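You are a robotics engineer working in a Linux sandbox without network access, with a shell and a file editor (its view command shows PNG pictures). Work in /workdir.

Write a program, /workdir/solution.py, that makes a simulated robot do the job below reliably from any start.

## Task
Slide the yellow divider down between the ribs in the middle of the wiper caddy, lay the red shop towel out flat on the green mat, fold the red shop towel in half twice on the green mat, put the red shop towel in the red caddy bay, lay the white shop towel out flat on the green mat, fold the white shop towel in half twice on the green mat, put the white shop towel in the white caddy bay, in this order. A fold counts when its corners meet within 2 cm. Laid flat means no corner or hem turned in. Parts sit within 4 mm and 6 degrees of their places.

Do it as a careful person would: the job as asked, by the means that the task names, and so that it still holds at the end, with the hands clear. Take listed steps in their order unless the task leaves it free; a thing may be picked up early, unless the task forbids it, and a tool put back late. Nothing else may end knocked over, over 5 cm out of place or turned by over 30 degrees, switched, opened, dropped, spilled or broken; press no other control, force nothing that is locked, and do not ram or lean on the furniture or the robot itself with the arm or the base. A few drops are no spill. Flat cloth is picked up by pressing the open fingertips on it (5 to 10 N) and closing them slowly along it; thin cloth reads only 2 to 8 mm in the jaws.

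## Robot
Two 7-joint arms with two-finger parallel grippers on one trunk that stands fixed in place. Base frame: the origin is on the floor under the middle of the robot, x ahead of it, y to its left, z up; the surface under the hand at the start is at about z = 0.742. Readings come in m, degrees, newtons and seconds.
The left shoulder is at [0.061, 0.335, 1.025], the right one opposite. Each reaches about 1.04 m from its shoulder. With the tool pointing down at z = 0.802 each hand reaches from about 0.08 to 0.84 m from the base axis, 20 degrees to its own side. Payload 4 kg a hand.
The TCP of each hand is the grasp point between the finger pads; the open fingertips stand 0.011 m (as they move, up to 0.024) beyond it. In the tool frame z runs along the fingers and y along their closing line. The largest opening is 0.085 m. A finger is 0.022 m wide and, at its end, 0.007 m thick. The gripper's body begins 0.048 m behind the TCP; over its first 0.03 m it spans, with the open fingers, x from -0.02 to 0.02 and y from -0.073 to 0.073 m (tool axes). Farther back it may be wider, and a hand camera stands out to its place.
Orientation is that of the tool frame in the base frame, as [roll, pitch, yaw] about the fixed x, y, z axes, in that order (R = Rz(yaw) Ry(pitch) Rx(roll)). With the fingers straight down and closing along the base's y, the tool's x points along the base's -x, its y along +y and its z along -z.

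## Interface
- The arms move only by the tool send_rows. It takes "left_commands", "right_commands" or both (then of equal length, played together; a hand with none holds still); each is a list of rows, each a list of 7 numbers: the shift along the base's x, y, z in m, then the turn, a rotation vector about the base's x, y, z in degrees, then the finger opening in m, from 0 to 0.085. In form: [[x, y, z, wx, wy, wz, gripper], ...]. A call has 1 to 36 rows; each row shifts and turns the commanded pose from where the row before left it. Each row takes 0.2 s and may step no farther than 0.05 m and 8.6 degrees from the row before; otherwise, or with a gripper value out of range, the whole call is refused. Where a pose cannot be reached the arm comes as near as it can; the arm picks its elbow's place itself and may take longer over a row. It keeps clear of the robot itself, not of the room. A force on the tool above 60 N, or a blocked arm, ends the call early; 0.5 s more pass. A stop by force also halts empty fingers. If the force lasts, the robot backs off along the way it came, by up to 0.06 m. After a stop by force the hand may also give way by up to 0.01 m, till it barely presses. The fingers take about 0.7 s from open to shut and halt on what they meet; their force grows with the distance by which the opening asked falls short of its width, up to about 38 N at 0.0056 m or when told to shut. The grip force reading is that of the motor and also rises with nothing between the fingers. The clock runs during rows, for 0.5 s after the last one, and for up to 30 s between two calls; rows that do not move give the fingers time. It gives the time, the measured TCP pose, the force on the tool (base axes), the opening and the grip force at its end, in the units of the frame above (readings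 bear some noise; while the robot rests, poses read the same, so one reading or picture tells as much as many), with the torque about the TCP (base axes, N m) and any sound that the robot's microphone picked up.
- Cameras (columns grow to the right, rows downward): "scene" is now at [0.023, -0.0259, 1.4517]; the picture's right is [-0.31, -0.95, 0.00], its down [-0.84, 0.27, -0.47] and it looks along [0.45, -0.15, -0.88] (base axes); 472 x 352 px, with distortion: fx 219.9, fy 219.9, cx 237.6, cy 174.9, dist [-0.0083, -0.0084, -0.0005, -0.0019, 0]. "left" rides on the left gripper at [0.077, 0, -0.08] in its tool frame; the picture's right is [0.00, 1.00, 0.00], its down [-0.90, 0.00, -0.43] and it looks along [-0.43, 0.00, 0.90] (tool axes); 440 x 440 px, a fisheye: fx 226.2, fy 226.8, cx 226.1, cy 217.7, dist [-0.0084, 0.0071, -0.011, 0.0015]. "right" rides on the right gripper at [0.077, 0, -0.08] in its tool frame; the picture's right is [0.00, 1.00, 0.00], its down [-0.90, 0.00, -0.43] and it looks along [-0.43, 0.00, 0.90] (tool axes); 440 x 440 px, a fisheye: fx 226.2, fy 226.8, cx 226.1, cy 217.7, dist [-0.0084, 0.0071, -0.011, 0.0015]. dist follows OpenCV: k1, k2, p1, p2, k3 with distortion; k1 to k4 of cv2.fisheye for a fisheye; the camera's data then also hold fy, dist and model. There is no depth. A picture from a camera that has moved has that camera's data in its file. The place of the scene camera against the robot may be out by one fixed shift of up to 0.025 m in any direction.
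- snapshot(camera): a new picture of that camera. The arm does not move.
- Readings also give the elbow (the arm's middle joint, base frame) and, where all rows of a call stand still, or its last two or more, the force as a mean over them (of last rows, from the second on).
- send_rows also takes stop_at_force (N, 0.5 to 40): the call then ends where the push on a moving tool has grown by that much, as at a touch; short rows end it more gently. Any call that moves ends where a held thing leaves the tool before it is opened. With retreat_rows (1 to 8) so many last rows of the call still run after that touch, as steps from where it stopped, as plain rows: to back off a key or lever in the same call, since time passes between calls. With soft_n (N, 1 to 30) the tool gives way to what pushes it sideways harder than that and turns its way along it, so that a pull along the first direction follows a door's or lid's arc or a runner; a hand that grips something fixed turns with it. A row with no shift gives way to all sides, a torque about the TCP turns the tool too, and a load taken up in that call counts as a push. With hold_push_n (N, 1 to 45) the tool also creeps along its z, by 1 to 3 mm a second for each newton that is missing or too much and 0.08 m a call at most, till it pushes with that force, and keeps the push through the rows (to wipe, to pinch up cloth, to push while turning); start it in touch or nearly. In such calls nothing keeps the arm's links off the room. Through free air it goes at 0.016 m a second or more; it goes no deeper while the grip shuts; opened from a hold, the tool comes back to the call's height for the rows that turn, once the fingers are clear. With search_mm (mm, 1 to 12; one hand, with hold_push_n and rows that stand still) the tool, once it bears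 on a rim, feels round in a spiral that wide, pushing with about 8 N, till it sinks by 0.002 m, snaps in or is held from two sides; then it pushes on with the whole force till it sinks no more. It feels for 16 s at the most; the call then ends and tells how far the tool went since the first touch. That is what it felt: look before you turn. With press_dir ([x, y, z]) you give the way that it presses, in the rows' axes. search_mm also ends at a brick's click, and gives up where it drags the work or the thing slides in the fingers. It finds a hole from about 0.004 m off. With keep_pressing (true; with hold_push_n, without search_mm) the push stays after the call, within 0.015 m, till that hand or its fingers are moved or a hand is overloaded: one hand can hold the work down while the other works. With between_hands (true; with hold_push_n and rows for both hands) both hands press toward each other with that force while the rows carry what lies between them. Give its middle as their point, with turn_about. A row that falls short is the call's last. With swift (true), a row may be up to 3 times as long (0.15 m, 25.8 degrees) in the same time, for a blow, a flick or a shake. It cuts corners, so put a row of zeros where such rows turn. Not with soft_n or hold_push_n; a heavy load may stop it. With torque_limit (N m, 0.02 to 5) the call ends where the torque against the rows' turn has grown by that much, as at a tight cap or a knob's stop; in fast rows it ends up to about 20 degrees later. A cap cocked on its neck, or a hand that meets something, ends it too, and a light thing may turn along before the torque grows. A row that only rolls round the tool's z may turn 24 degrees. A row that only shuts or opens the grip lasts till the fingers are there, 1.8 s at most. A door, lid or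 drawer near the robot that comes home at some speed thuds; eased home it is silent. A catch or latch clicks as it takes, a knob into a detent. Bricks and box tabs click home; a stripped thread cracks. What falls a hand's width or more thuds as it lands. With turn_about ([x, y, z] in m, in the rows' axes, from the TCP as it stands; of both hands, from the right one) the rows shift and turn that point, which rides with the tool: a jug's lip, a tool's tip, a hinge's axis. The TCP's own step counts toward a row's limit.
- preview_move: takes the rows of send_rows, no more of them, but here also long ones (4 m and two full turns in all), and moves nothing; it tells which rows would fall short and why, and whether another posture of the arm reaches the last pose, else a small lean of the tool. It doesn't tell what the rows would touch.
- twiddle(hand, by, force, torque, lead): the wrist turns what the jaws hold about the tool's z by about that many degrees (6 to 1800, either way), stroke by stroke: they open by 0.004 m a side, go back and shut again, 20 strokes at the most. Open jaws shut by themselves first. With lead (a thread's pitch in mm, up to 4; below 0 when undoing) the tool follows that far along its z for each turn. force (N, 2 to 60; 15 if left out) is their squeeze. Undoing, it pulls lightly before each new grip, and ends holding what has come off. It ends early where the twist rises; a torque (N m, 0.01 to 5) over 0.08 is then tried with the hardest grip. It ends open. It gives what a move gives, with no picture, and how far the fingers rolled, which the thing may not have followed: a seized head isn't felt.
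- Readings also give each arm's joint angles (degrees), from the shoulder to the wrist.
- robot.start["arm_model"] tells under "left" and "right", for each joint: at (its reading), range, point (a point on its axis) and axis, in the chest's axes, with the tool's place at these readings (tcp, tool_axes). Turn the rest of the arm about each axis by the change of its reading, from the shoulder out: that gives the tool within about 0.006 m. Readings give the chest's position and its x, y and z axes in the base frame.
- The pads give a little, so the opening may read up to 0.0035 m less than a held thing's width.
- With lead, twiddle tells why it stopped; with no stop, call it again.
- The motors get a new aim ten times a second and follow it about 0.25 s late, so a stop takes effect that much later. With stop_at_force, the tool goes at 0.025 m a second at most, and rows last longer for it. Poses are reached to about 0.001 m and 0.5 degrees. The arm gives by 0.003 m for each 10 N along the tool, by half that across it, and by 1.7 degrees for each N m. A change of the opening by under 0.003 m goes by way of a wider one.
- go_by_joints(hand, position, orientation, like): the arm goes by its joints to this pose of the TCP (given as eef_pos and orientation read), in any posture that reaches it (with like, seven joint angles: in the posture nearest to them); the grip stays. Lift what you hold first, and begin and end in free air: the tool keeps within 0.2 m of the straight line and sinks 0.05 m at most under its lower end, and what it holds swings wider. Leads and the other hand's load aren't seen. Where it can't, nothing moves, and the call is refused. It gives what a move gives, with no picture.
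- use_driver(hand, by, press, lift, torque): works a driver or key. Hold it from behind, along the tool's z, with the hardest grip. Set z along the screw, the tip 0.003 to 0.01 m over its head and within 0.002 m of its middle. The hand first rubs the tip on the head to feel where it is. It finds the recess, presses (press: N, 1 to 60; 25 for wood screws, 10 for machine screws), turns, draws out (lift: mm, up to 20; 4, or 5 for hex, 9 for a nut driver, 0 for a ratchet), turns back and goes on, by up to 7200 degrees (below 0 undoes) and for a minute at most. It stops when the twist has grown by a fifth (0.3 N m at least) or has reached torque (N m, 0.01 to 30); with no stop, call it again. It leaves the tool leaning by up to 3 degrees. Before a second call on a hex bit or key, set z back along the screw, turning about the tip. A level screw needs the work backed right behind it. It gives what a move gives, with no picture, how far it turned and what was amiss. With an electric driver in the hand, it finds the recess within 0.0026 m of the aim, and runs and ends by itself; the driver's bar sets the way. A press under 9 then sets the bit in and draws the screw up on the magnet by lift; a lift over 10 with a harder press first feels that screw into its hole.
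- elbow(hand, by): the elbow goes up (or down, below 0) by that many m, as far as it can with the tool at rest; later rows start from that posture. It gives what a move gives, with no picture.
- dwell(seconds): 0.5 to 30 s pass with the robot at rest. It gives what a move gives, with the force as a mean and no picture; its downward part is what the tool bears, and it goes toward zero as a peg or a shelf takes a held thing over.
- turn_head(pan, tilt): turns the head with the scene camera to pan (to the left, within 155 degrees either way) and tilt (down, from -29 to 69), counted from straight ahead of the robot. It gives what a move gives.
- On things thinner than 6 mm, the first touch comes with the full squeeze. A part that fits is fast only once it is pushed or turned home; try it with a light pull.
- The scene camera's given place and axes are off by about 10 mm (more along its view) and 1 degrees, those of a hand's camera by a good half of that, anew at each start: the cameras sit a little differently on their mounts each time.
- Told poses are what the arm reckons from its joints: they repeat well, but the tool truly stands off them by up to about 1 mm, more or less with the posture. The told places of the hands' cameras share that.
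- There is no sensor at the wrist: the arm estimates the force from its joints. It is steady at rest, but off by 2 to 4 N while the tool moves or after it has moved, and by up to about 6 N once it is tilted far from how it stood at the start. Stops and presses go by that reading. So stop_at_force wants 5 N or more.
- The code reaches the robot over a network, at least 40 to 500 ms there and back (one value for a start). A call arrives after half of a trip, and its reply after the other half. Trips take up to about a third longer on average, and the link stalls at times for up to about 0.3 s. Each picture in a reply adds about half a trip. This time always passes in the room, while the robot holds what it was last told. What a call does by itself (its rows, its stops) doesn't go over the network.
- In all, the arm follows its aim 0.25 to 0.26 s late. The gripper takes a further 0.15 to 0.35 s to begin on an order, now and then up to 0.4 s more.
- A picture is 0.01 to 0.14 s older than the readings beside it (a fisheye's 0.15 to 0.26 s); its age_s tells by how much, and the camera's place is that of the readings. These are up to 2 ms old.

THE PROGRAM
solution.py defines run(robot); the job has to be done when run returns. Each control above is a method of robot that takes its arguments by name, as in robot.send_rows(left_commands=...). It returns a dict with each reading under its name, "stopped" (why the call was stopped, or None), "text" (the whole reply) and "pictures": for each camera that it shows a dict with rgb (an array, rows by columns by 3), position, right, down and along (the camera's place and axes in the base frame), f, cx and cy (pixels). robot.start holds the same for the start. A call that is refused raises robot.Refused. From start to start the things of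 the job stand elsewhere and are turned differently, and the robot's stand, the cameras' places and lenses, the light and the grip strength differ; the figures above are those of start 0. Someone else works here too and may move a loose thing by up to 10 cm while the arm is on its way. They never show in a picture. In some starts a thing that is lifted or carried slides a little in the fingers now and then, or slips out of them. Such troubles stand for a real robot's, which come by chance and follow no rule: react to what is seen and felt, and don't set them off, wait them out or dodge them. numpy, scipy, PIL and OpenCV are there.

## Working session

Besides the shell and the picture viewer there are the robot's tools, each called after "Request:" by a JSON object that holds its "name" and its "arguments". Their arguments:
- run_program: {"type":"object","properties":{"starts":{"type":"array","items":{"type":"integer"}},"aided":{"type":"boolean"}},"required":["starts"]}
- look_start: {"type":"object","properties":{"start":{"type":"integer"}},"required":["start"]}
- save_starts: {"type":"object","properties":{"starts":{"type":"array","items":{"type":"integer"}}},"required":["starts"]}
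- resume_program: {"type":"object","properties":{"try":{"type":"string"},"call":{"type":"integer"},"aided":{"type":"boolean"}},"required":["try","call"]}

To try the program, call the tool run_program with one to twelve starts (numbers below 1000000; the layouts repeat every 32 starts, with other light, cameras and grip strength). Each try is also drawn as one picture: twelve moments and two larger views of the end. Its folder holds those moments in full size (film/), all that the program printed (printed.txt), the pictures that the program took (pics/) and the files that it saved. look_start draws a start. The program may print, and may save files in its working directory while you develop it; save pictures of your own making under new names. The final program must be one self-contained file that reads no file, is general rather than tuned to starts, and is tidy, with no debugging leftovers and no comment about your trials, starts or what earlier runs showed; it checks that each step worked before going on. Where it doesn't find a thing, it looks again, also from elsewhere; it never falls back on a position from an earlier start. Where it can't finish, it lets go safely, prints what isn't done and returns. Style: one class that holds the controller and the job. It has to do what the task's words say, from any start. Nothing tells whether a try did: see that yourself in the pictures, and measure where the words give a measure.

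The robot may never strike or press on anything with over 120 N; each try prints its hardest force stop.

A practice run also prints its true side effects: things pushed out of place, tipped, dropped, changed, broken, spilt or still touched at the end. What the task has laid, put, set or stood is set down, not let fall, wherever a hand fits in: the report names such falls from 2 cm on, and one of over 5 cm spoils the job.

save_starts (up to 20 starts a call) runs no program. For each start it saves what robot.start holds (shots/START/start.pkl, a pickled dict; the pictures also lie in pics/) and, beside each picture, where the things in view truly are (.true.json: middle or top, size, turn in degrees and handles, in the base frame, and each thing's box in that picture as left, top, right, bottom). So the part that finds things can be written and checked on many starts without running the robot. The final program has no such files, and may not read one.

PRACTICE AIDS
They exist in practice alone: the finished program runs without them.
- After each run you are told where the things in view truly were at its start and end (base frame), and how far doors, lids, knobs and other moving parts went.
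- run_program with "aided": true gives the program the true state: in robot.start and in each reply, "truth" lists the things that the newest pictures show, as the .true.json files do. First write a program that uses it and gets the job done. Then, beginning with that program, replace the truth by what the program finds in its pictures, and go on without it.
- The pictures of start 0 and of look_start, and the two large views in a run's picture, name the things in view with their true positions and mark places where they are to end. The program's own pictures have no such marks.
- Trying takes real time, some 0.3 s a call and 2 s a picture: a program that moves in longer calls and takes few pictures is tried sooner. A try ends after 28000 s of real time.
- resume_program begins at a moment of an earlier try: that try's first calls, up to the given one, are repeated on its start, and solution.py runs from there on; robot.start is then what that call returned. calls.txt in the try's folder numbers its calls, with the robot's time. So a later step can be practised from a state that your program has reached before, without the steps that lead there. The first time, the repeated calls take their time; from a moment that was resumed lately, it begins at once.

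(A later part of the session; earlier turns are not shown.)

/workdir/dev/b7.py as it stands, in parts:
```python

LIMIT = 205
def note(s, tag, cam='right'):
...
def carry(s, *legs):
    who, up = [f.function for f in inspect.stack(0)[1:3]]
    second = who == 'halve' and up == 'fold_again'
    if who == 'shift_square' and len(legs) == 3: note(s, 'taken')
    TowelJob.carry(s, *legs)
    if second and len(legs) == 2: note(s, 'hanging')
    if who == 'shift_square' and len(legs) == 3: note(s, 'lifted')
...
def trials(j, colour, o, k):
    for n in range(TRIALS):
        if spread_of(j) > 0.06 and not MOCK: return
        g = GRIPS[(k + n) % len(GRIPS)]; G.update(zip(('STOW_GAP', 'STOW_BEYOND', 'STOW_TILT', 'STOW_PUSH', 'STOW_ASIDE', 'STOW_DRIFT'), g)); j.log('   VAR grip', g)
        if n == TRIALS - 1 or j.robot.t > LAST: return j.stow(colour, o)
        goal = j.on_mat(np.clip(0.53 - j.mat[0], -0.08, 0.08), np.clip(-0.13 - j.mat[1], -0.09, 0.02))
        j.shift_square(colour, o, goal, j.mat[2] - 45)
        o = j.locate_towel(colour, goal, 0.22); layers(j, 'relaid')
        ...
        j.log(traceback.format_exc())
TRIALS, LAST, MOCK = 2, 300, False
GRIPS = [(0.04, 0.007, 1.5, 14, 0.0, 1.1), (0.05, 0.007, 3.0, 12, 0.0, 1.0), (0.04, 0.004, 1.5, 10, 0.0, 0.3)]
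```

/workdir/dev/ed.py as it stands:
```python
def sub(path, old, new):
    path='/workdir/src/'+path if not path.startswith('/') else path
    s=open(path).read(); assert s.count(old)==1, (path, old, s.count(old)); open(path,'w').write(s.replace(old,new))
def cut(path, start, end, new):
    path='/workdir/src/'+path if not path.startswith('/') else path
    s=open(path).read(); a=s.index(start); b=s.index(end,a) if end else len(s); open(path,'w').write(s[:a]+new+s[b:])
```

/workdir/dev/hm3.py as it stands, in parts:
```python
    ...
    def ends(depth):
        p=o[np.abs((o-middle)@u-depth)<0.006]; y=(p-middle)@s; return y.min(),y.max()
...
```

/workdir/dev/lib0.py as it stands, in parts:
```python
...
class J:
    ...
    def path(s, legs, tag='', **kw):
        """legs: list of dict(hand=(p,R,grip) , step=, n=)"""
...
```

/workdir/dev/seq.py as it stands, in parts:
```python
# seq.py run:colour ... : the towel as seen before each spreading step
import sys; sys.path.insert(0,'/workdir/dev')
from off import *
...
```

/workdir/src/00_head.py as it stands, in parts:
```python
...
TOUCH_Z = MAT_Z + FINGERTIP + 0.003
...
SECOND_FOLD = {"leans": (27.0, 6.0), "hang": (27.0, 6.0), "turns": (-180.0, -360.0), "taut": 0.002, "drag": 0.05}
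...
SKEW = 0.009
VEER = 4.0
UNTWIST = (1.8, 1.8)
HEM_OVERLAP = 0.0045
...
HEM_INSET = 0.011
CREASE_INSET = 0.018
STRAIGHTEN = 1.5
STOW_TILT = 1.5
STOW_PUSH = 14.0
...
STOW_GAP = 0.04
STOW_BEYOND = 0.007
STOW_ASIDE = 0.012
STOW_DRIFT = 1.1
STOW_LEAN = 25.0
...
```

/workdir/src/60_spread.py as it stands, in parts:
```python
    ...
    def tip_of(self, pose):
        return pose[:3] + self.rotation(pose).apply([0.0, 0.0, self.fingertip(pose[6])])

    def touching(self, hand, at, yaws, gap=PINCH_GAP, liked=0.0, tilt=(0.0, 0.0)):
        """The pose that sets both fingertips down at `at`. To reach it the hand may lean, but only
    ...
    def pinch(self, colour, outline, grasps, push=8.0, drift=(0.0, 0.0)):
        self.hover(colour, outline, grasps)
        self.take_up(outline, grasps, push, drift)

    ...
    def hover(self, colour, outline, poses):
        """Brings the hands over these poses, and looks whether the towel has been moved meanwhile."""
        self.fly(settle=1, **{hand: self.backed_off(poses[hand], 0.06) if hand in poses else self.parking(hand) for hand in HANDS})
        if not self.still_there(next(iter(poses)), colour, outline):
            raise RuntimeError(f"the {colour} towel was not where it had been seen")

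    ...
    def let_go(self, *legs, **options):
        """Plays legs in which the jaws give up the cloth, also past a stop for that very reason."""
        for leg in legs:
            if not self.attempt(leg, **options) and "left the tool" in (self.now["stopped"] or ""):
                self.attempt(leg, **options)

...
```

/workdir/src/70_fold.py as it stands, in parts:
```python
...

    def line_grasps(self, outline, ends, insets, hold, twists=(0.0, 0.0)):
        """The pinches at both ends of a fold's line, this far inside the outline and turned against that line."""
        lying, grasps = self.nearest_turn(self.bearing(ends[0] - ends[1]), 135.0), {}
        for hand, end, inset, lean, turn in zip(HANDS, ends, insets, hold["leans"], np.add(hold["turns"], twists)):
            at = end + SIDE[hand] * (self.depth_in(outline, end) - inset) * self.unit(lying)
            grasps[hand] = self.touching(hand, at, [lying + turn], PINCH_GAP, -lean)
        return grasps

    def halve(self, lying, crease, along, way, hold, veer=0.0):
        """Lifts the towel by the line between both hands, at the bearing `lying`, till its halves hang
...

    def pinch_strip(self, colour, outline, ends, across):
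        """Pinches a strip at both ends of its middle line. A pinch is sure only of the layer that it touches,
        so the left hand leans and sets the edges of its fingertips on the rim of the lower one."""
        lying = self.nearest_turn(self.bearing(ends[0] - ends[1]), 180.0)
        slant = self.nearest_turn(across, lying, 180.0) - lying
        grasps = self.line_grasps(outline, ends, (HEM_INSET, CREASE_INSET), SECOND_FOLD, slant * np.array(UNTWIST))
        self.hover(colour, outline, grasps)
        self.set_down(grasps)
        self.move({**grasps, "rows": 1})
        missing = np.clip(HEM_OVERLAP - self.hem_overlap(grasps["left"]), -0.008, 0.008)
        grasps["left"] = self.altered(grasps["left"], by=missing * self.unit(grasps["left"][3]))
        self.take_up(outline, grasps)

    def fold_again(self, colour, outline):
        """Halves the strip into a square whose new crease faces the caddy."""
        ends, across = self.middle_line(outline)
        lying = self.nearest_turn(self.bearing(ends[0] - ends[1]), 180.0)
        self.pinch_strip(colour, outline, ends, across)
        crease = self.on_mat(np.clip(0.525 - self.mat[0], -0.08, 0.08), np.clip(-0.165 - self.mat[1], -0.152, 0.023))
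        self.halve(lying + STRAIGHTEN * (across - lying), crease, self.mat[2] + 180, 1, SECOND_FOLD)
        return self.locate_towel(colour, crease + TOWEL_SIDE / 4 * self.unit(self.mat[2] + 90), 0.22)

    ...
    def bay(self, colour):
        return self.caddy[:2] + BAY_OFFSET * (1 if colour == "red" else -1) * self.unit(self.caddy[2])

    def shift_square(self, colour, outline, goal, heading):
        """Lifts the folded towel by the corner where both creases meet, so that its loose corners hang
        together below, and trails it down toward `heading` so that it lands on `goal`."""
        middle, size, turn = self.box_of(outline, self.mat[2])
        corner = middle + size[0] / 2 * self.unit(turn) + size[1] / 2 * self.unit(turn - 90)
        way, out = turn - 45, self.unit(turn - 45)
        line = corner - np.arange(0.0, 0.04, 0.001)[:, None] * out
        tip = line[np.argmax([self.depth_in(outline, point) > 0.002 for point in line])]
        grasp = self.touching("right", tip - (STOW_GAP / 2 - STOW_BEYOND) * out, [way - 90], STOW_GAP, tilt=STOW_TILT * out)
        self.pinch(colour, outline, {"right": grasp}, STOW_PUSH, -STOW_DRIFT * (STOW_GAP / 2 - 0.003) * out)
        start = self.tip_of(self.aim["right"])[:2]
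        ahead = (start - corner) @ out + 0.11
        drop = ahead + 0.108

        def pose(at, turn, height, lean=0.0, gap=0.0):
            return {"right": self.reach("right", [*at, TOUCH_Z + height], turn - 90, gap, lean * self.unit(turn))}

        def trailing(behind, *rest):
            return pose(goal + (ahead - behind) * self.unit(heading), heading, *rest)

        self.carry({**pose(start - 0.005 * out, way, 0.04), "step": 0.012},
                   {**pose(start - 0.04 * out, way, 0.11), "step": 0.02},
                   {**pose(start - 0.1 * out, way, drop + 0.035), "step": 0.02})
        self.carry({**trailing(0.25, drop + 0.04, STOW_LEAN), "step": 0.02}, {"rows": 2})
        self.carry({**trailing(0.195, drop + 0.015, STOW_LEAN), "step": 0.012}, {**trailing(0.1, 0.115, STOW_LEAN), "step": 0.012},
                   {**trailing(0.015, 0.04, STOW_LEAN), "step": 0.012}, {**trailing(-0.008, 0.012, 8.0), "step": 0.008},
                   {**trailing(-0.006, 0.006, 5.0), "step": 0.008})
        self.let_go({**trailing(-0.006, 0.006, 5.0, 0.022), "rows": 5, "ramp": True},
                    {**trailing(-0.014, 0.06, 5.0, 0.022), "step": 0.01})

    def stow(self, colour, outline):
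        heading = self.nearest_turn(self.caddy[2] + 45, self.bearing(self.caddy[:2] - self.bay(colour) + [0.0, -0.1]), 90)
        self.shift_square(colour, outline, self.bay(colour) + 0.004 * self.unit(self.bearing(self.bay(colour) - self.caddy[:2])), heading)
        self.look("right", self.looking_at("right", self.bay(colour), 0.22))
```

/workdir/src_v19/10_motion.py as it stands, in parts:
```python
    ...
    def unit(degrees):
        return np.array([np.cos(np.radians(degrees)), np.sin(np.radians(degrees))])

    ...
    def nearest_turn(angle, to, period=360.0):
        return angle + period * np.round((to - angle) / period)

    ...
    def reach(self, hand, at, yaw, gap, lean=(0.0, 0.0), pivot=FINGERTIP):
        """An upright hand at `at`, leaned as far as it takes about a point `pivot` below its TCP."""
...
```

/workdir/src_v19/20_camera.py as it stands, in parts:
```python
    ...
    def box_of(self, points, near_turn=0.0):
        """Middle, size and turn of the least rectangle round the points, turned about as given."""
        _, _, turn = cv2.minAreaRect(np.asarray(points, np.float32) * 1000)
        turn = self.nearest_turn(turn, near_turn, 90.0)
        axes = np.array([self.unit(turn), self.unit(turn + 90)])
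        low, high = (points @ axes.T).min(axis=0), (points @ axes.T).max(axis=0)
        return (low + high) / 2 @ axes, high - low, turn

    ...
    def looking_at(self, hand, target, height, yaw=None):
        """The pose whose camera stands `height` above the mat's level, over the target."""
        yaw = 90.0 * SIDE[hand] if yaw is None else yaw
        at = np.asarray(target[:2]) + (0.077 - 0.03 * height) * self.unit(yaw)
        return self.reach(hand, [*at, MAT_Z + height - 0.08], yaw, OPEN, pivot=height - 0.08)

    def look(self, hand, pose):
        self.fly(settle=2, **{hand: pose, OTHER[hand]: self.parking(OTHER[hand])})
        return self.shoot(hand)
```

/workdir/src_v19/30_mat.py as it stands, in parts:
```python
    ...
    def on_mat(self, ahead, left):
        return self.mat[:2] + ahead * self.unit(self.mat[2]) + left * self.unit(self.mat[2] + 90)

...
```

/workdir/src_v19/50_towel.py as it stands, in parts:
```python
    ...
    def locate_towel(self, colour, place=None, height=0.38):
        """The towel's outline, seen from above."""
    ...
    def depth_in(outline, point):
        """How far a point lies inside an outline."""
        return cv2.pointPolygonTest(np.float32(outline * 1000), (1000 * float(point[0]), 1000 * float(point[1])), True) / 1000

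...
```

View /workdir/pics/m.png

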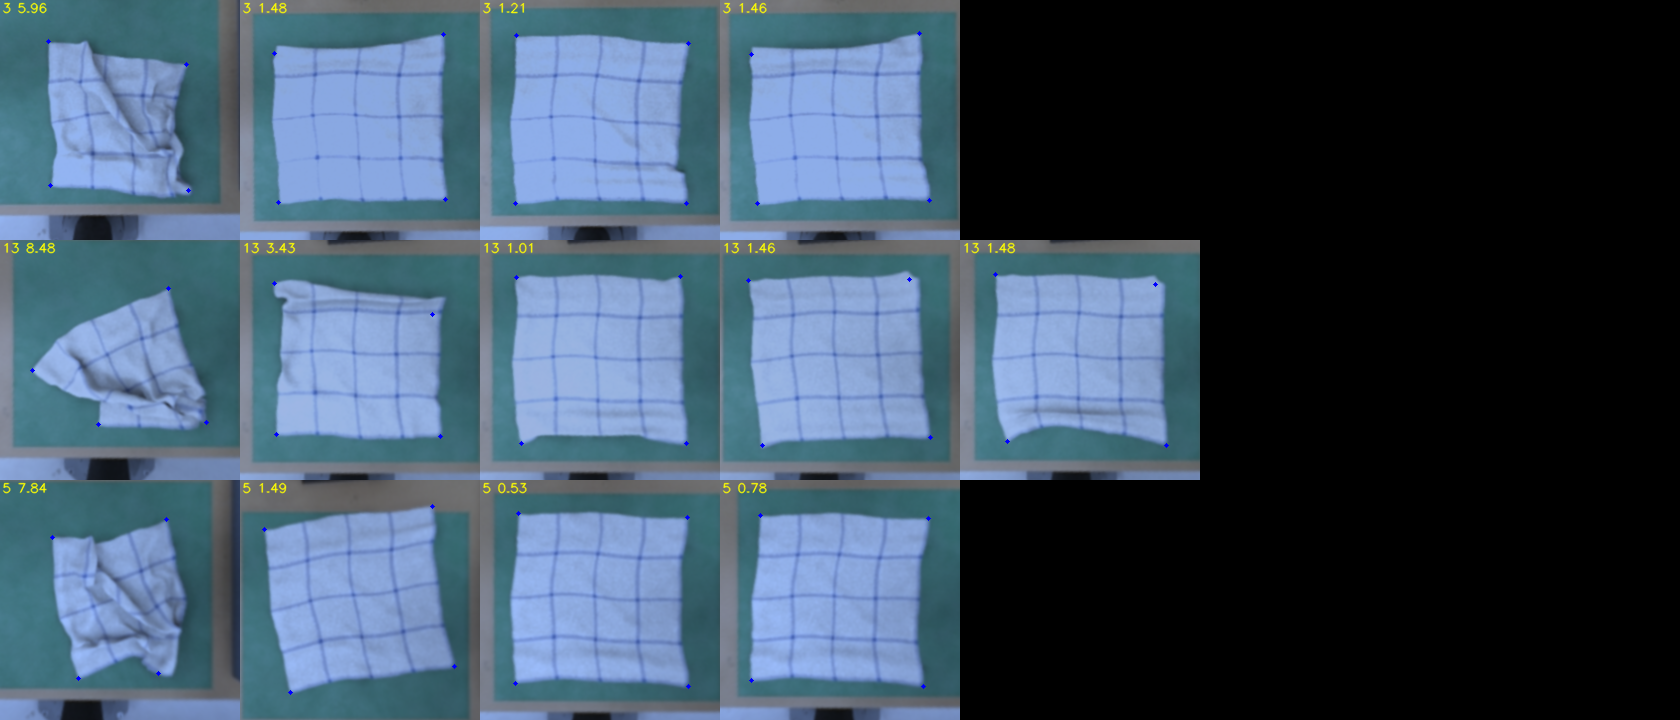

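```bash
cd /workdir && cat > /tmp/e.py <<'E'
import sys; sys.path.insert(0,'/workdir/dev')
from ed import *
cut('70_fold.py','    def shift_square(','        self.look("right", self.looking_at("right", self.bay','''    def shift_square(self, colour, outline, goal, heading):
        """Lifts the folded towel by its first crease and trails it down toward `heading` so that it lands on `goal`."""
        middle, size, way = self.box_of(outline, self.mat[2])
        out = self.unit(way)
        edge = middle + size[0] / 2 * out + STOW_ASIDE * self.unit(way + 90)
        edge += self.depth_in(outline, edge) * out
        grasp = self.touching("right", edge - (STOW_GAP / 2 - STOW_BEYOND) * out, [way - 90], STOW_GAP, tilt=STOW_TILT * out)
        self.pinch(colour, outline, {"right": grasp}, STOW_PUSH, -STOW_DRIFT * (STOW_GAP / 2 - 0.003) * out)
        start = self.tip_of(self.aim["right"])[:2]
        ahead, aside = (start - middle) @ out, (start - middle) @ self.unit(way + 90)
        drop = ahead + 0.08

        def pose(at, turn, height, lean=0.0, gap=0.0):
            return {"right": self.reach("right", [*at, TOUCH_Z + height], turn - 90, gap, lean * self.unit(turn))}

        def trailing(behind, *rest):
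            return pose(goal + (ahead - behind) * self.unit(heading) + aside * self.unit(heading + 90), heading, *rest)

        self.carry({**pose(start - 0.005 * out, way, 0.04), "step": 0.012},
                   {**pose(start - 0.04 * out, way, 0.11), "step": 0.02},
                   {**pose(start - 0.06 * out, way, drop + 0.035), "step": 0.02})
        self.carry({**trailing(0.19, drop + 0.035, STOW_LEAN), "step": 0.02}, {"rows": 2})
        self.carry({**trailing(0.14, drop, STOW_LEAN), "step": 0.012}, {**trailing(0.07, 0.08, STOW_LEAN), "step": 0.012},
                   {**trailing(0.005, 0.04, STOW_LEAN), "step": 0.012}, {**trailing(-0.016, 0.012, 10.0), "step": 0.008},
                   {**trailing(-0.012, 0.006, 8.0), "step": 0.008})
        self.let_go({**trailing(-0.014, 0.006, 8.0, 0.022), "rows": 5, "ramp": True},
                    {**trailing(-0.026, 0.06, 8.0, 0.022), "step": 0.01})

    def stow(self, colour, outline):
        self.shift_square(colour, outline, self.bay(colour), self.nearest_turn(self.caddy[2], -90.0, 90))
''')
cut('70_fold.py','    def pinch_strip(','        self.hover(colour, outline, grasps)','''    def pinch_strip(self, colour, outline, ends, twist):
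        """Pinches a strip at both ends of a line across it. A pinch is sure only of the layer that it touches,
        so the left hand leans and sets the edges of its fingertips on the rim of the lower one."""
        grasps = self.line_grasps(outline, ends, (HEM_INSET, CREASE_INSET), SECOND_FOLD, twist)
''')
cut('70_fold.py','        self.pinch_strip(colour, outline, ends, across)','        return self.locate_towel(colour, crease +','''        slant = self.nearest_turn(across, lying, 180.0) - lying
        ends[1] = ends[0] - np.linalg.norm(ends[0] - ends[1]) * self.unit(lying + SQUARING * slant)
        self.pinch_strip(colour, outline, ends, (UNTWIST - SQUARING) * slant)
        crease = self.on_mat(np.clip(0.525 - self.mat[0], -0.08, 0.08), np.clip(-0.165 - self.mat[1], -0.152, 0.023))
        self.halve(lying + STRAIGHTEN * slant, crease, self.mat[2] + 180, 1, SECOND_FOLD)
''')
sub('70_fold.py','hold, twists=(0.0, 0.0)):','hold, twist=0.0):')
sub('70_fold.py','np.add(hold["turns"], twists)','np.add(hold["turns"], twist)')
sub('00_head.py','UNTWIST = (1.8, 1.8)','UNTWIST = 1.8\nSQUARING = 0.5')
sub('00_head.py','VEER = 4.0','VEER = 7.0')
E
python3 /tmp/e.py && sed -i "s/j.shift_square(colour, o, goal, j.mat\[2\] - 45)/j.shift_square(colour, o, goal, j.mat[2])/; s/^TRIALS, LAST, MOCK = 2, 300/TRIALS, LAST, MOCK = 3, 280/; s/^LIMIT = 205/LIMIT = 190/; s/if spread_of(j) > 0.06 and/if spread_of(j) > 0.045 and/" dev/b7.py && sed -i "s/^GRIPS = .*/GRIPS = [(0.04, 0.007, 1.5, 14, 0.0, 1.1), (0.04, 0.007, 1.5, 14, 0.02, 1.1), (0.05, 0.008, 3.0, 12, 0.01, 1.0)]/" dev/b7.py && cat > dev/var.py <<'E'
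BATCH = [0,1,7,23,17,27,2,9,14,5,19,16]
WHITE = [2,9,14,5,19,16]
VARY = dict(SQUARING=(1, [0.45, 0.9]))
E
./mk.sh dev/state.py dev/b4.py dev/b7.py dev/e73.py dev/args.py /tmp/m.py && python3 dev/mock.py runs/070_start1/v0078* | tail -30;  ./mk.sh dev/b4.py dev/b7.py dev/var.py
```

```text
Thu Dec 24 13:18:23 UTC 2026
15
mock time 143
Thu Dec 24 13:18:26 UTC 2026
```

Request:
{"name": "run_program", "arguments": {"starts": [0,1,7,23,17,27,2,9,14,5,19,16], "aided": true}}

```text
start 0: the program ran to its end; ended at 291 s after 117 calls; force stops 0; side effects: none; picture: runs/097_start0/film.png
truly, at the start (base frame, m): yellow divider middle [0.709, -0.208, 0.774], turned -84.0 degrees; red shop towel middle [0.43, 0.181, 0.754], its own corners [[0.352, 0.239, 0.746], [0.381, 0.156, 0.766], [0.532, 0.128, 0.741], [0.481, 0.27, 0.741]], 28% lying open; green mat top [0.483, -0.14, 0.742], turned -90.0 degrees; red caddy bay top [0.62, -0.475, 0.744], turned -90.0 degrees; white shop towel middle [0.657, 0.178, 0.751], its own corners [[0.567, 0.087, 0.741], [0.718, 0.078, 0.741], [0.767, 0.245, 0.741], [0.629, 0.257, 0.759]], 33% lying open; white caddy bay top [0.42, -0.475, 0.744], turned -90.0 degrees; wiper caddy middle [0.52, -0.475, 0.762], turned -90.0 degrees; divider rest middle [0.709, -0.208, 0.751], turned -84.0 degrees
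truly, at the end (base frame, m): yellow divider middle [0.709, -0.208, 0.774], turned -84.0 degrees; red shop towel middle [0.534, -0.127, 0.748], its own corners [[0.462, -0.055, 0.745], [0.443, -0.086, 0.743], [0.469, -0.048, 0.743], [0.459, -0.064, 0.743]], 26% lying open; green mat top [0.483, -0.14, 0.742], turned -90.0 degrees; red caddy bay top [0.62, -0.475, 0.744], turned -90.0 degrees; white shop towel middle [0.657, 0.176, 0.751], its own corners [[0.582, 0.065, 0.741], [0.718, 0.078, 0.741], [0.767, 0.245, 0.741], [0.629, 0.256, 0.759]], 34% lying open; white caddy bay top [0.42, -0.475, 0.744], turned -90.0 degrees; divider rest middle [0.709, -0.208, 0.751], turned -84.0 degrees; wiper caddy middle [0.52, -0.475, 0.762], turned -90.0 degrees

start 1: the program ran to its end; ended at 368 s after 136 calls; force stops 0; side effects: none; picture: runs/097_start1/film.png
truly, at the start (base frame, m): yellow divider middle [0.764, -0.128, 0.774], turned -91.0 degrees; red shop towel middle [0.404, 0.232, 0.754], its own corners [[0.333, 0.3, 0.747], [0.352, 0.215, 0.766], [0.497, 0.167, 0.741], [0.465, 0.313, 0.741]], 27% lying open; green mat top [0.483, -0.09, 0.742], turned -90.0 degrees; red caddy bay top [0.62, -0.425, 0.744], turned -90.0 degrees; white shop towel middle [0.653, 0.291, 0.751], its own corners [[0.562, 0.201, 0.741], [0.713, 0.191, 0.741], [0.751, 0.347, 0.741], [0.627, 0.369, 0.76]], 33% lying open; white caddy bay top [0.42, -0.425, 0.744], turned -90.0 degrees; wiper caddy middle [0.52, -0.425, 0.762], turned -90.0 degrees; divider rest middle [0.764, -0.128, 0.751], turned -91.0 degrees
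truly, at the end (base frame, m): yellow divider middle [0.764, -0.128, 0.774], turned -91.0 degrees; red shop towel middle [0.615, -0.381, 0.763], its own corners [[0.716, -0.376, 0.745], [0.573, -0.262, 0.747], [0.584, -0.266, 0.743], [0.623, -0.359, 0.757]], 31% lying open; green mat top [0.483, -0.09, 0.742], turned -90.0 degrees; red caddy bay top [0.62, -0.425, 0.744], turned -90.0 degrees; white shop towel middle [0.653, 0.291, 0.751], its own corners [[0.562, 0.201, 0.741], [0.713, 0.191, 0.741], [0.751, 0.347, 0.741], [0.627, 0.369, 0.76]], 33% lying open; white caddy bay top [0.42, -0.425, 0.744], turned -90.0 degrees; wiper caddy middle [0.52, -0.425, 0.762], turned -90.0 degrees; divider rest middle [0.764, -0.128, 0.751], turned -91.0 degrees

start 7: the program ran to its end; ended at 285 s after 98 calls; force stops 0; side effects: none; picture: runs/097_start7/film.png
truly, at the start (base frame, m): yellow divider middle [0.864, -0.214, 0.774], turned -97.0 degrees; red shop towel middle [0.503, 0.275, 0.754], its own corners [[0.449, 0.359, 0.749], [0.448, 0.271, 0.767], [0.577, 0.189, 0.741], [0.581, 0.339, 0.741]], 27% lying open; green mat top [0.583, -0.09, 0.742], turned -90.0 degrees; red caddy bay top [0.72, -0.425, 0.744], turned -90.0 degrees; white shop towel middle [0.78, 0.276, 0.751], its own corners [[0.687, 0.188, 0.741], [0.837, 0.175, 0.741], [0.879, 0.331, 0.741], [0.754, 0.355, 0.759]], 33% lying open; white caddy bay top [0.52, -0.425, 0.744], turned -90.0 degrees; wiper caddy middle [0.62, -0.425, 0.762], turned -90.0 degrees
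truly, at the end (base frame, m): yellow divider middle [0.864, -0.214, 0.774], turned -97.0 degrees; red shop towel middle [0.54, -0.083, 0.747], its own corners [[0.447, -0.023, 0.744], [0.507, 0.004, 0.743], [0.498, 0.004, 0.744], [0.449, -0.022, 0.743]], 29% lying open; green mat top [0.583, -0.09, 0.742], turned -90.0 degrees; red caddy bay top [0.72, -0.425, 0.744], turned -90.0 degrees; white shop towel middle [0.78, 0.276, 0.751], its own corners [[0.687, 0.188, 0.741], [0.837, 0.175, 0.741], [0.879, 0.331, 0.741], [0.754, 0.355, 0.759]], 33% lying open; white caddy bay top [0.52, -0.425, 0.744], turned -90.0 degrees; wiper caddy middle [0.62, -0.425, 0.762], turned -90.0 degrees; divider rest middle [0.864, -0.214, 0.751], turned -97.0 degrees

start 23: the program ran to its end; ended at 289 s after 115 calls; force stops 0; side effects: none; picture: runs/097_start23/film.png
truly, at the start (base frame, m): yellow divider middle [0.757, -0.262, 0.774], turned -88.0 degrees; red shop towel middle [0.445, 0.104, 0.754], its own corners [[0.377, 0.175, 0.748], [0.392, 0.089, 0.767], [0.535, 0.034, 0.741], [0.509, 0.183, 0.741]], 27% lying open; green mat top [0.483, -0.19, 0.742], turned -90.0 degrees; red caddy bay top [0.62, -0.525, 0.744], turned -90.0 degrees; white shop towel middle [0.675, 0.201, 0.751], its own corners [[0.592, 0.104, 0.741], [0.742, 0.106, 0.741], [0.775, 0.268, 0.741], [0.641, 0.278, 0.76]], 33% lying open; white caddy bay top [0.42, -0.525, 0.744], turned -90.0 degrees; wiper caddy middle [0.52, -0.525, 0.762], turned -90.0 degrees; divider rest middle [0.757, -0.262, 0.751], turned -88.0 degrees
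truly, at the end (base frame, m): yellow divider middle [0.757, -0.262, 0.774], turned -88.0 degrees; red shop towel middle [0.502, -0.171, 0.754], its own corners [[0.487, -0.06, 0.743], [0.408, -0.14, 0.743], [0.41, -0.131, 0.743], [0.513, -0.104, 0.745]], 29% lying open; green mat top [0.483, -0.19, 0.742], turned -90.0 degrees; red caddy bay top [0.62, -0.525, 0.744], turned -90.0 degrees; white shop towel middle [0.675, 0.201, 0.751], its own corners [[0.592, 0.104, 0.741], [0.742, 0.106, 0.741], [0.775, 0.268, 0.741], [0.641, 0.278, 0.76]], 33% lying open; white caddy bay top [0.42, -0.525, 0.744], turned -90.0 degrees; divider rest middle [0.757, -0.262, 0.751], turned -88.0 degrees; wiper caddy middle [0.52, -0.525, 0.762], turned -90.0 degrees

start 17: the program ran to its end; ended at 316 s after 130 calls; force stops 0; side effects: none; picture: runs/097_start17/film.png
truly, at the start (base frame, m): yellow divider middle [0.729, -0.026, 0.774], turned -102.0 degrees; red shop towel middle [0.368, 0.276, 0.754], its own corners [[0.304, 0.35, 0.747], [0.314, 0.262, 0.767], [0.454, 0.201, 0.741], [0.437, 0.351, 0.741]], 27% lying open; green mat top [0.483, -0.04, 0.742], turned -90.0 degrees; red caddy bay top [0.62, -0.375, 0.744], turned -90.0 degrees; white shop towel middle [0.674, 0.358, 0.751], its own corners [[0.612, 0.247, 0.741], [0.759, 0.279, 0.741], [0.752, 0.44, 0.741], [0.625, 0.428, 0.76]], 33% lying open; white caddy bay top [0.42, -0.375, 0.744], turned -90.0 degrees; wiper caddy middle [0.52, -0.375, 0.762], turned -90.0 degrees; divider rest middle [0.729, -0.026, 0.751], turned -102.0 degrees
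truly, at the end (base frame, m): yellow divider middle [0.729, -0.026, 0.774], turned -102.0 degrees; red shop towel middle [0.586, -0.313, 0.759], its own corners [[0.528, -0.176, 0.743], [0.708, -0.341, 0.745], [0.706, -0.428, 0.748], [0.582, -0.211, 0.743]], 44% lying open; green mat top [0.483, -0.04, 0.742], turned -90.0 degrees; red caddy bay top [0.62, -0.377, 0.744], turned -90.0 degrees; white shop towel middle [0.674, 0.358, 0.751], its own corners [[0.612, 0.247, 0.741], [0.759, 0.279, 0.741], [0.752, 0.44, 0.741], [0.625, 0.428, 0.76]], 33% lying open; white caddy bay top [0.42, -0.376, 0.744], turned -90.0 degrees; wiper caddy middle [0.52, -0.377, 0.762], turned -90.0 degrees

start 27: the program ran to its end; ended at 332 s after 142 calls; force stops 0; side effects: none; picture: runs/097_start27/film.png
truly, at the start (base frame, m): yellow divider middle [0.758, -0.175, 0.774], turned -97.0 degrees; red shop towel middle [0.456, 0.253, 0.754], its own corners [[0.385, 0.321, 0.747], [0.404, 0.235, 0.767], [0.55, 0.188, 0.741], [0.517, 0.335, 0.741]], 28% lying open; green mat top [0.483, -0.14, 0.742], turned -90.0 degrees; red caddy bay top [0.62, -0.475, 0.744], turned -90.0 degrees; white shop towel middle [0.673, 0.246, 0.751], its own corners [[0.598, 0.143, 0.742], [0.747, 0.156, 0.741], [0.763, 0.318, 0.741], [0.633, 0.321, 0.76]], 33% lying open; white caddy bay top [0.42, -0.475, 0.744], turned -90.0 degrees; wiper caddy middle [0.52, -0.475, 0.762], turned -90.0 degrees; divider rest middle [0.758, -0.175, 0.751], turned -97.0 degrees
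truly, at the end (base frame, m): yellow divider middle [0.758, -0.175, 0.774], turned -97.0 degrees; red shop towel middle [0.605, -0.45, 0.758], its own corners [[0.716, -0.439, 0.761], [0.549, -0.34, 0.788], [0.566, -0.345, 0.809], [0.65, -0.421, 0.745]], 31% lying open; green mat top [0.483, -0.14, 0.742], turned -90.0 degrees; red caddy bay top [0.62, -0.475, 0.744], turned -90.0 degrees; white shop towel middle [0.672, 0.244, 0.751], its own corners [[0.612, 0.122, 0.741], [0.747, 0.156, 0.741], [0.763, 0.318, 0.741], [0.632, 0.317, 0.761]], 36% lying open; white caddy bay top [0.42, -0.475, 0.744], turned -90.0 degrees; wiper caddy middle [0.52, -0.475, 0.762], turned -90.0 degrees; divider rest middle [0.758, -0.175, 0.751], turned -97.0 degrees

start 2: the program ran to its end; ended at 311 s after 145 calls; force stops 0; side effects: none; picture: runs/097_start2/film.png
truly, at the start (base frame, m): yellow divider middle [0.848, -0.038, 0.774], turned -89.0 degrees; red shop towel middle [0.525, 0.362, 0.754], its own corners [[0.45, 0.425, 0.747], [0.475, 0.34, 0.766], [0.622, 0.301, 0.741], [0.58, 0.447, 0.741]], 27% lying open; green mat top [0.583, -0.04, 0.742], turned -90.0 degrees; red caddy bay top [0.72, -0.375, 0.744], turned -90.0 degrees; white shop towel middle [0.758, 0.326, 0.751], its own corners [[0.697, 0.214, 0.742], [0.844, 0.247, 0.741], [0.828, 0.402, 0.74], [0.708, 0.394, 0.759]], 33% lying open; white caddy bay top [0.52, -0.375, 0.744], turned -90.0 degrees; wiper caddy middle [0.62, -0.375, 0.762], turned -90.0 degrees
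truly, at the end (base frame, m): yellow divider middle [0.848, -0.038, 0.774], turned -89.0 degrees; red shop towel middle [0.525, 0.362, 0.754], its own corners [[0.449, 0.425, 0.747], [0.475, 0.34, 0.767], [0.622, 0.301, 0.741], [0.58, 0.447, 0.741]], 27% lying open; green mat top [0.583, -0.04, 0.742], turned -90.0 degrees; red caddy bay top [0.72, -0.375, 0.744], turned -90.0 degrees; white shop towel middle [0.512, -0.36, 0.753], its own corners [[0.48, -0.313, 0.782], [0.494, -0.342, 0.763], [0.567, -0.312, 0.75], [0.56, -0.326, 0.747]], 27% lying open; white caddy bay top [0.52, -0.375, 0.744], turned -90.0 degrees; wiper caddy middle [0.62, -0.375, 0.762], turned -90.0 degrees

start 9: the program ran to its end; ended at 297 s after 114 calls; force stops 0; side effects: none; picture: runs/097_start9/film.png
truly, at the start (base frame, m): yellow divider middle [0.777, -0.09, 0.774], turned -87.0 degrees; red shop towel middle [0.486, 0.334, 0.754], its own corners [[0.401, 0.383, 0.747], [0.44, 0.304, 0.767], [0.593, 0.293, 0.741], [0.527, 0.427, 0.741]], 27% lying open; green mat top [0.533, -0.04, 0.742], turned -90.0 degrees; red caddy bay top [0.67, -0.375, 0.744], turned -90.0 degrees; white shop towel middle [0.725, 0.263, 0.751], its own corners [[0.642, 0.167, 0.741], [0.793, 0.169, 0.741], [0.83, 0.339, 0.741], [0.692, 0.339, 0.76]], 33% lying open; white caddy bay top [0.47, -0.375, 0.744], turned -90.0 degrees; wiper caddy middle [0.57, -0.375, 0.762], turned -90.0 degrees
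truly, at the end (base frame, m): yellow divider middle [0.777, -0.09, 0.774], turned -87.0 degrees; red shop towel middle [0.486, 0.334, 0.754], its own corners [[0.402, 0.383, 0.747], [0.44, 0.304, 0.767], [0.593, 0.288, 0.741], [0.527, 0.427, 0.741]], 27% lying open; green mat top [0.533, -0.04, 0.742], turned -90.0 degrees; red caddy bay top [0.67, -0.375, 0.744], turned -90.0 degrees; white shop towel middle [0.498, -0.121, 0.751], its own corners [[0.438, -0.058, 0.743], [0.446, -0.075, 0.756], [0.472, -0.042, 0.743], [0.49, -0.062, 0.744]], 29% lying open; white caddy bay top [0.47, -0.375, 0.744], turned -90.0 degrees; wiper caddy middle [0.57, -0.375, 0.762], turned -90.0 degrees; divider rest middle [0.777, -0.09, 0.751], turned -87.0 degrees

start 14: the program ran to its end; ended at 195 s after 85 calls; force stops 0; side effects: none; picture: runs/097_start14/film.png
truly, at the start (base frame, m): yellow divider middle [0.775, 0.025, 0.774], turned -104.0 degrees; red shop towel middle [0.444, 0.368, 0.754], its own corners [[0.36, 0.42, 0.747], [0.397, 0.34, 0.767], [0.549, 0.323, 0.741], [0.487, 0.46, 0.741]], 27% lying open; green mat top [0.533, 0.01, 0.742], turned -90.0 degrees; red caddy bay top [0.67, -0.325, 0.744], turned -90.0 degrees; white shop towel middle [0.734, 0.416, 0.751], its own corners [[0.71, 0.291, 0.741], [0.84, 0.365, 0.741], [0.785, 0.519, 0.741], [0.665, 0.467, 0.76]], 34% lying open; white caddy bay top [0.47, -0.325, 0.744], turned -90.0 degrees; wiper caddy middle [0.57, -0.325, 0.762], turned -90.0 degrees
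truly, at the end (base frame, m): yellow divider middle [0.775, 0.025, 0.774], turned -104.0 degrees; red shop towel middle [0.444, 0.368, 0.754], its own corners [[0.361, 0.42, 0.747], [0.397, 0.34, 0.767], [0.542, 0.302, 0.741], [0.487, 0.46, 0.741]], 28% lying open; green mat top [0.533, 0.01, 0.742], turned -90.0 degrees; red caddy bay top [0.67, -0.325, 0.744], turned -90.0 degrees; white shop towel middle [0.563, -0.04, 0.749], its own corners [[0.452, 0.012, 0.745], [0.576, 0.033, 0.743], [0.617, 0.069, 0.743], [0.465, 0.012, 0.744]], 35% lying open; white caddy bay top [0.47, -0.325, 0.744], turned -90.0 degrees; wiper caddy middle [0.57, -0.325, 0.762], turned -90.0 degrees; divider rest middle [0.775, 0.025, 0.751], turned -104.0 degrees

start 5: the program ran to its end; ended at 257 s after 117 calls; force stops 0; side effects: none; picture: runs/097_start5/film.png
truly, at the start (base frame, m): yellow divider middle [0.79, -0.019, 0.774], turned -86.0 degrees; red shop towel middle [0.454, 0.328, 0.754], its own corners [[0.39, 0.403, 0.747], [0.4, 0.315, 0.767], [0.539, 0.252, 0.741], [0.523, 0.401, 0.741]], 27% lying open; green mat top [0.533, -0.04, 0.742], turned -90.0 degrees; red caddy bay top [0.67, -0.375, 0.744], turned -90.0 degrees; white shop towel middle [0.745, 0.324, 0.751], its own corners [[0.643, 0.249, 0.741], [0.788, 0.216, 0.741], [0.852, 0.365, 0.741], [0.729, 0.408, 0.76]], 33% lying open; white caddy bay top [0.47, -0.375, 0.744], turned -90.0 degrees; wiper caddy middle [0.57, -0.375, 0.762], turned -90.0 degrees; divider rest middle [0.79, -0.019, 0.751], turned -86.0 degrees
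truly, at the end (base frame, m): yellow divider middle [0.79, -0.019, 0.774], turned -86.0 degrees; red shop towel middle [0.454, 0.328, 0.754], its own corners [[0.391, 0.403, 0.747], [0.4, 0.315, 0.767], [0.539, 0.25, 0.741], [0.523, 0.401, 0.741]], 27% lying open; green mat top [0.533, -0.04, 0.742], turned -90.0 degrees; red caddy bay top [0.67, -0.375, 0.744], turned -90.0 degrees; white shop towel middle [0.524, -0.136, 0.757], its own corners [[0.449, -0.121, 0.758], [0.456, -0.106, 0.758], [0.489, -0.024, 0.745], [0.487, -0.074, 0.745]], 30% lying open; white caddy bay top [0.47, -0.375, 0.744], turned -90.0 degrees; wiper caddy middle [0.57, -0.375, 0.762], turned -90.0 degrees; divider rest middle [0.79, -0.019, 0.751], turned -86.0 degrees

start 19: the program ran to its end; ended at 263 s after 103 calls; force stops 0; side effects: none; picture: runs/097_start19/film.png
truly, at the start (base frame, m): yellow divider middle [0.758, -0.024, 0.774], turned -97.0 degrees; red shop towel middle [0.492, 0.263, 0.754], its own corners [[0.422, 0.331, 0.746], [0.44, 0.245, 0.767], [0.584, 0.195, 0.741], [0.555, 0.342, 0.741]], 28% lying open; green mat top [0.533, -0.04, 0.742], turned -90.0 degrees; red caddy bay top [0.67, -0.375, 0.744], turned -90.0 degrees; white shop towel middle [0.719, 0.323, 0.751], its own corners [[0.654, 0.214, 0.742], [0.801, 0.241, 0.741], [0.8, 0.403, 0.741], [0.672, 0.394, 0.759]], 33% lying open; white caddy bay top [0.47, -0.375, 0.744], turned -90.0 degrees; wiper caddy middle [0.57, -0.375, 0.762], turned -90.0 degrees; divider rest middle [0.758, -0.024, 0.751], turned -97.0 degrees
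truly, at the end (base frame, m): yellow divider middle [0.758, -0.024, 0.774], turned -97.0 degrees; red shop towel middle [0.492, 0.26, 0.753], its own corners [[0.423, 0.332, 0.746], [0.44, 0.245, 0.767], [0.561, 0.16, 0.743], [0.556, 0.344, 0.741]], 29% lying open; green mat top [0.533, -0.04, 0.742], turned -90.0 degrees; red caddy bay top [0.67, -0.375, 0.744], turned -90.0 degrees; white shop towel middle [0.553, -0.075, 0.749], its own corners [[0.433, -0.033, 0.743], [0.601, -0.033, 0.743], [0.577, 0.042, 0.746], [0.458, -0.016, 0.743]], 33% lying open; white caddy bay top [0.47, -0.375, 0.744], turned -90.0 degrees; wiper caddy middle [0.57, -0.375, 0.762], turned -90.0 degrees; divider rest middle [0.758, -0.024, 0.751], turned -97.0 degrees

start 16: the program ran to its end; ended at 276 s after 112 calls; force stops 0; side effects: none; picture: runs/097_start16/film.png
truly, at the start (base frame, m): yellow divider middle [0.784, -0.115, 0.774], turned -108.0 degrees; red shop towel middle [0.457, 0.257, 0.754], its own corners [[0.394, 0.331, 0.747], [0.404, 0.244, 0.767], [0.525, 0.177, 0.751], [0.527, 0.331, 0.741]], 26% lying open; green mat top [0.533, -0.04, 0.742], turned -90.0 degrees; red caddy bay top [0.67, -0.375, 0.744], turned -90.0 degrees; white shop towel middle [0.73, 0.332, 0.751], its own corners [[0.691, 0.21, 0.742], [0.829, 0.27, 0.741], [0.791, 0.427, 0.741], [0.669, 0.389, 0.76]], 33% lying open; white caddy bay top [0.47, -0.375, 0.744], turned -90.0 degrees; wiper caddy middle [0.57, -0.375, 0.762], turned -90.0 degrees
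truly, at the end (base frame, m): yellow divider middle [0.784, -0.115, 0.774], turned -108.0 degrees; red shop towel middle [0.456, 0.251, 0.753], its own corners [[0.396, 0.332, 0.746], [0.404, 0.244, 0.767], [0.501, 0.135, 0.745], [0.529, 0.332, 0.741]], 29% lying open; green mat top [0.533, -0.04, 0.742], turned -90.0 degrees; red caddy bay top [0.67, -0.375, 0.744], turned -90.0 degrees; white shop towel middle [0.503, -0.112, 0.752], its own corners [[0.429, -0.041, 0.744], [0.441, -0.035, 0.746], [0.454, -0.094, 0.749], [0.469, -0.079, 0.745]], 25% lying open; white caddy bay top [0.47, -0.375, 0.744], turned -90.0 degrees; wiper caddy middle [0.57, -0.375, 0.762], turned -90.0 degrees; divider rest middle [0.784, -0.115, 0.751], turned -108.0 degrees
```

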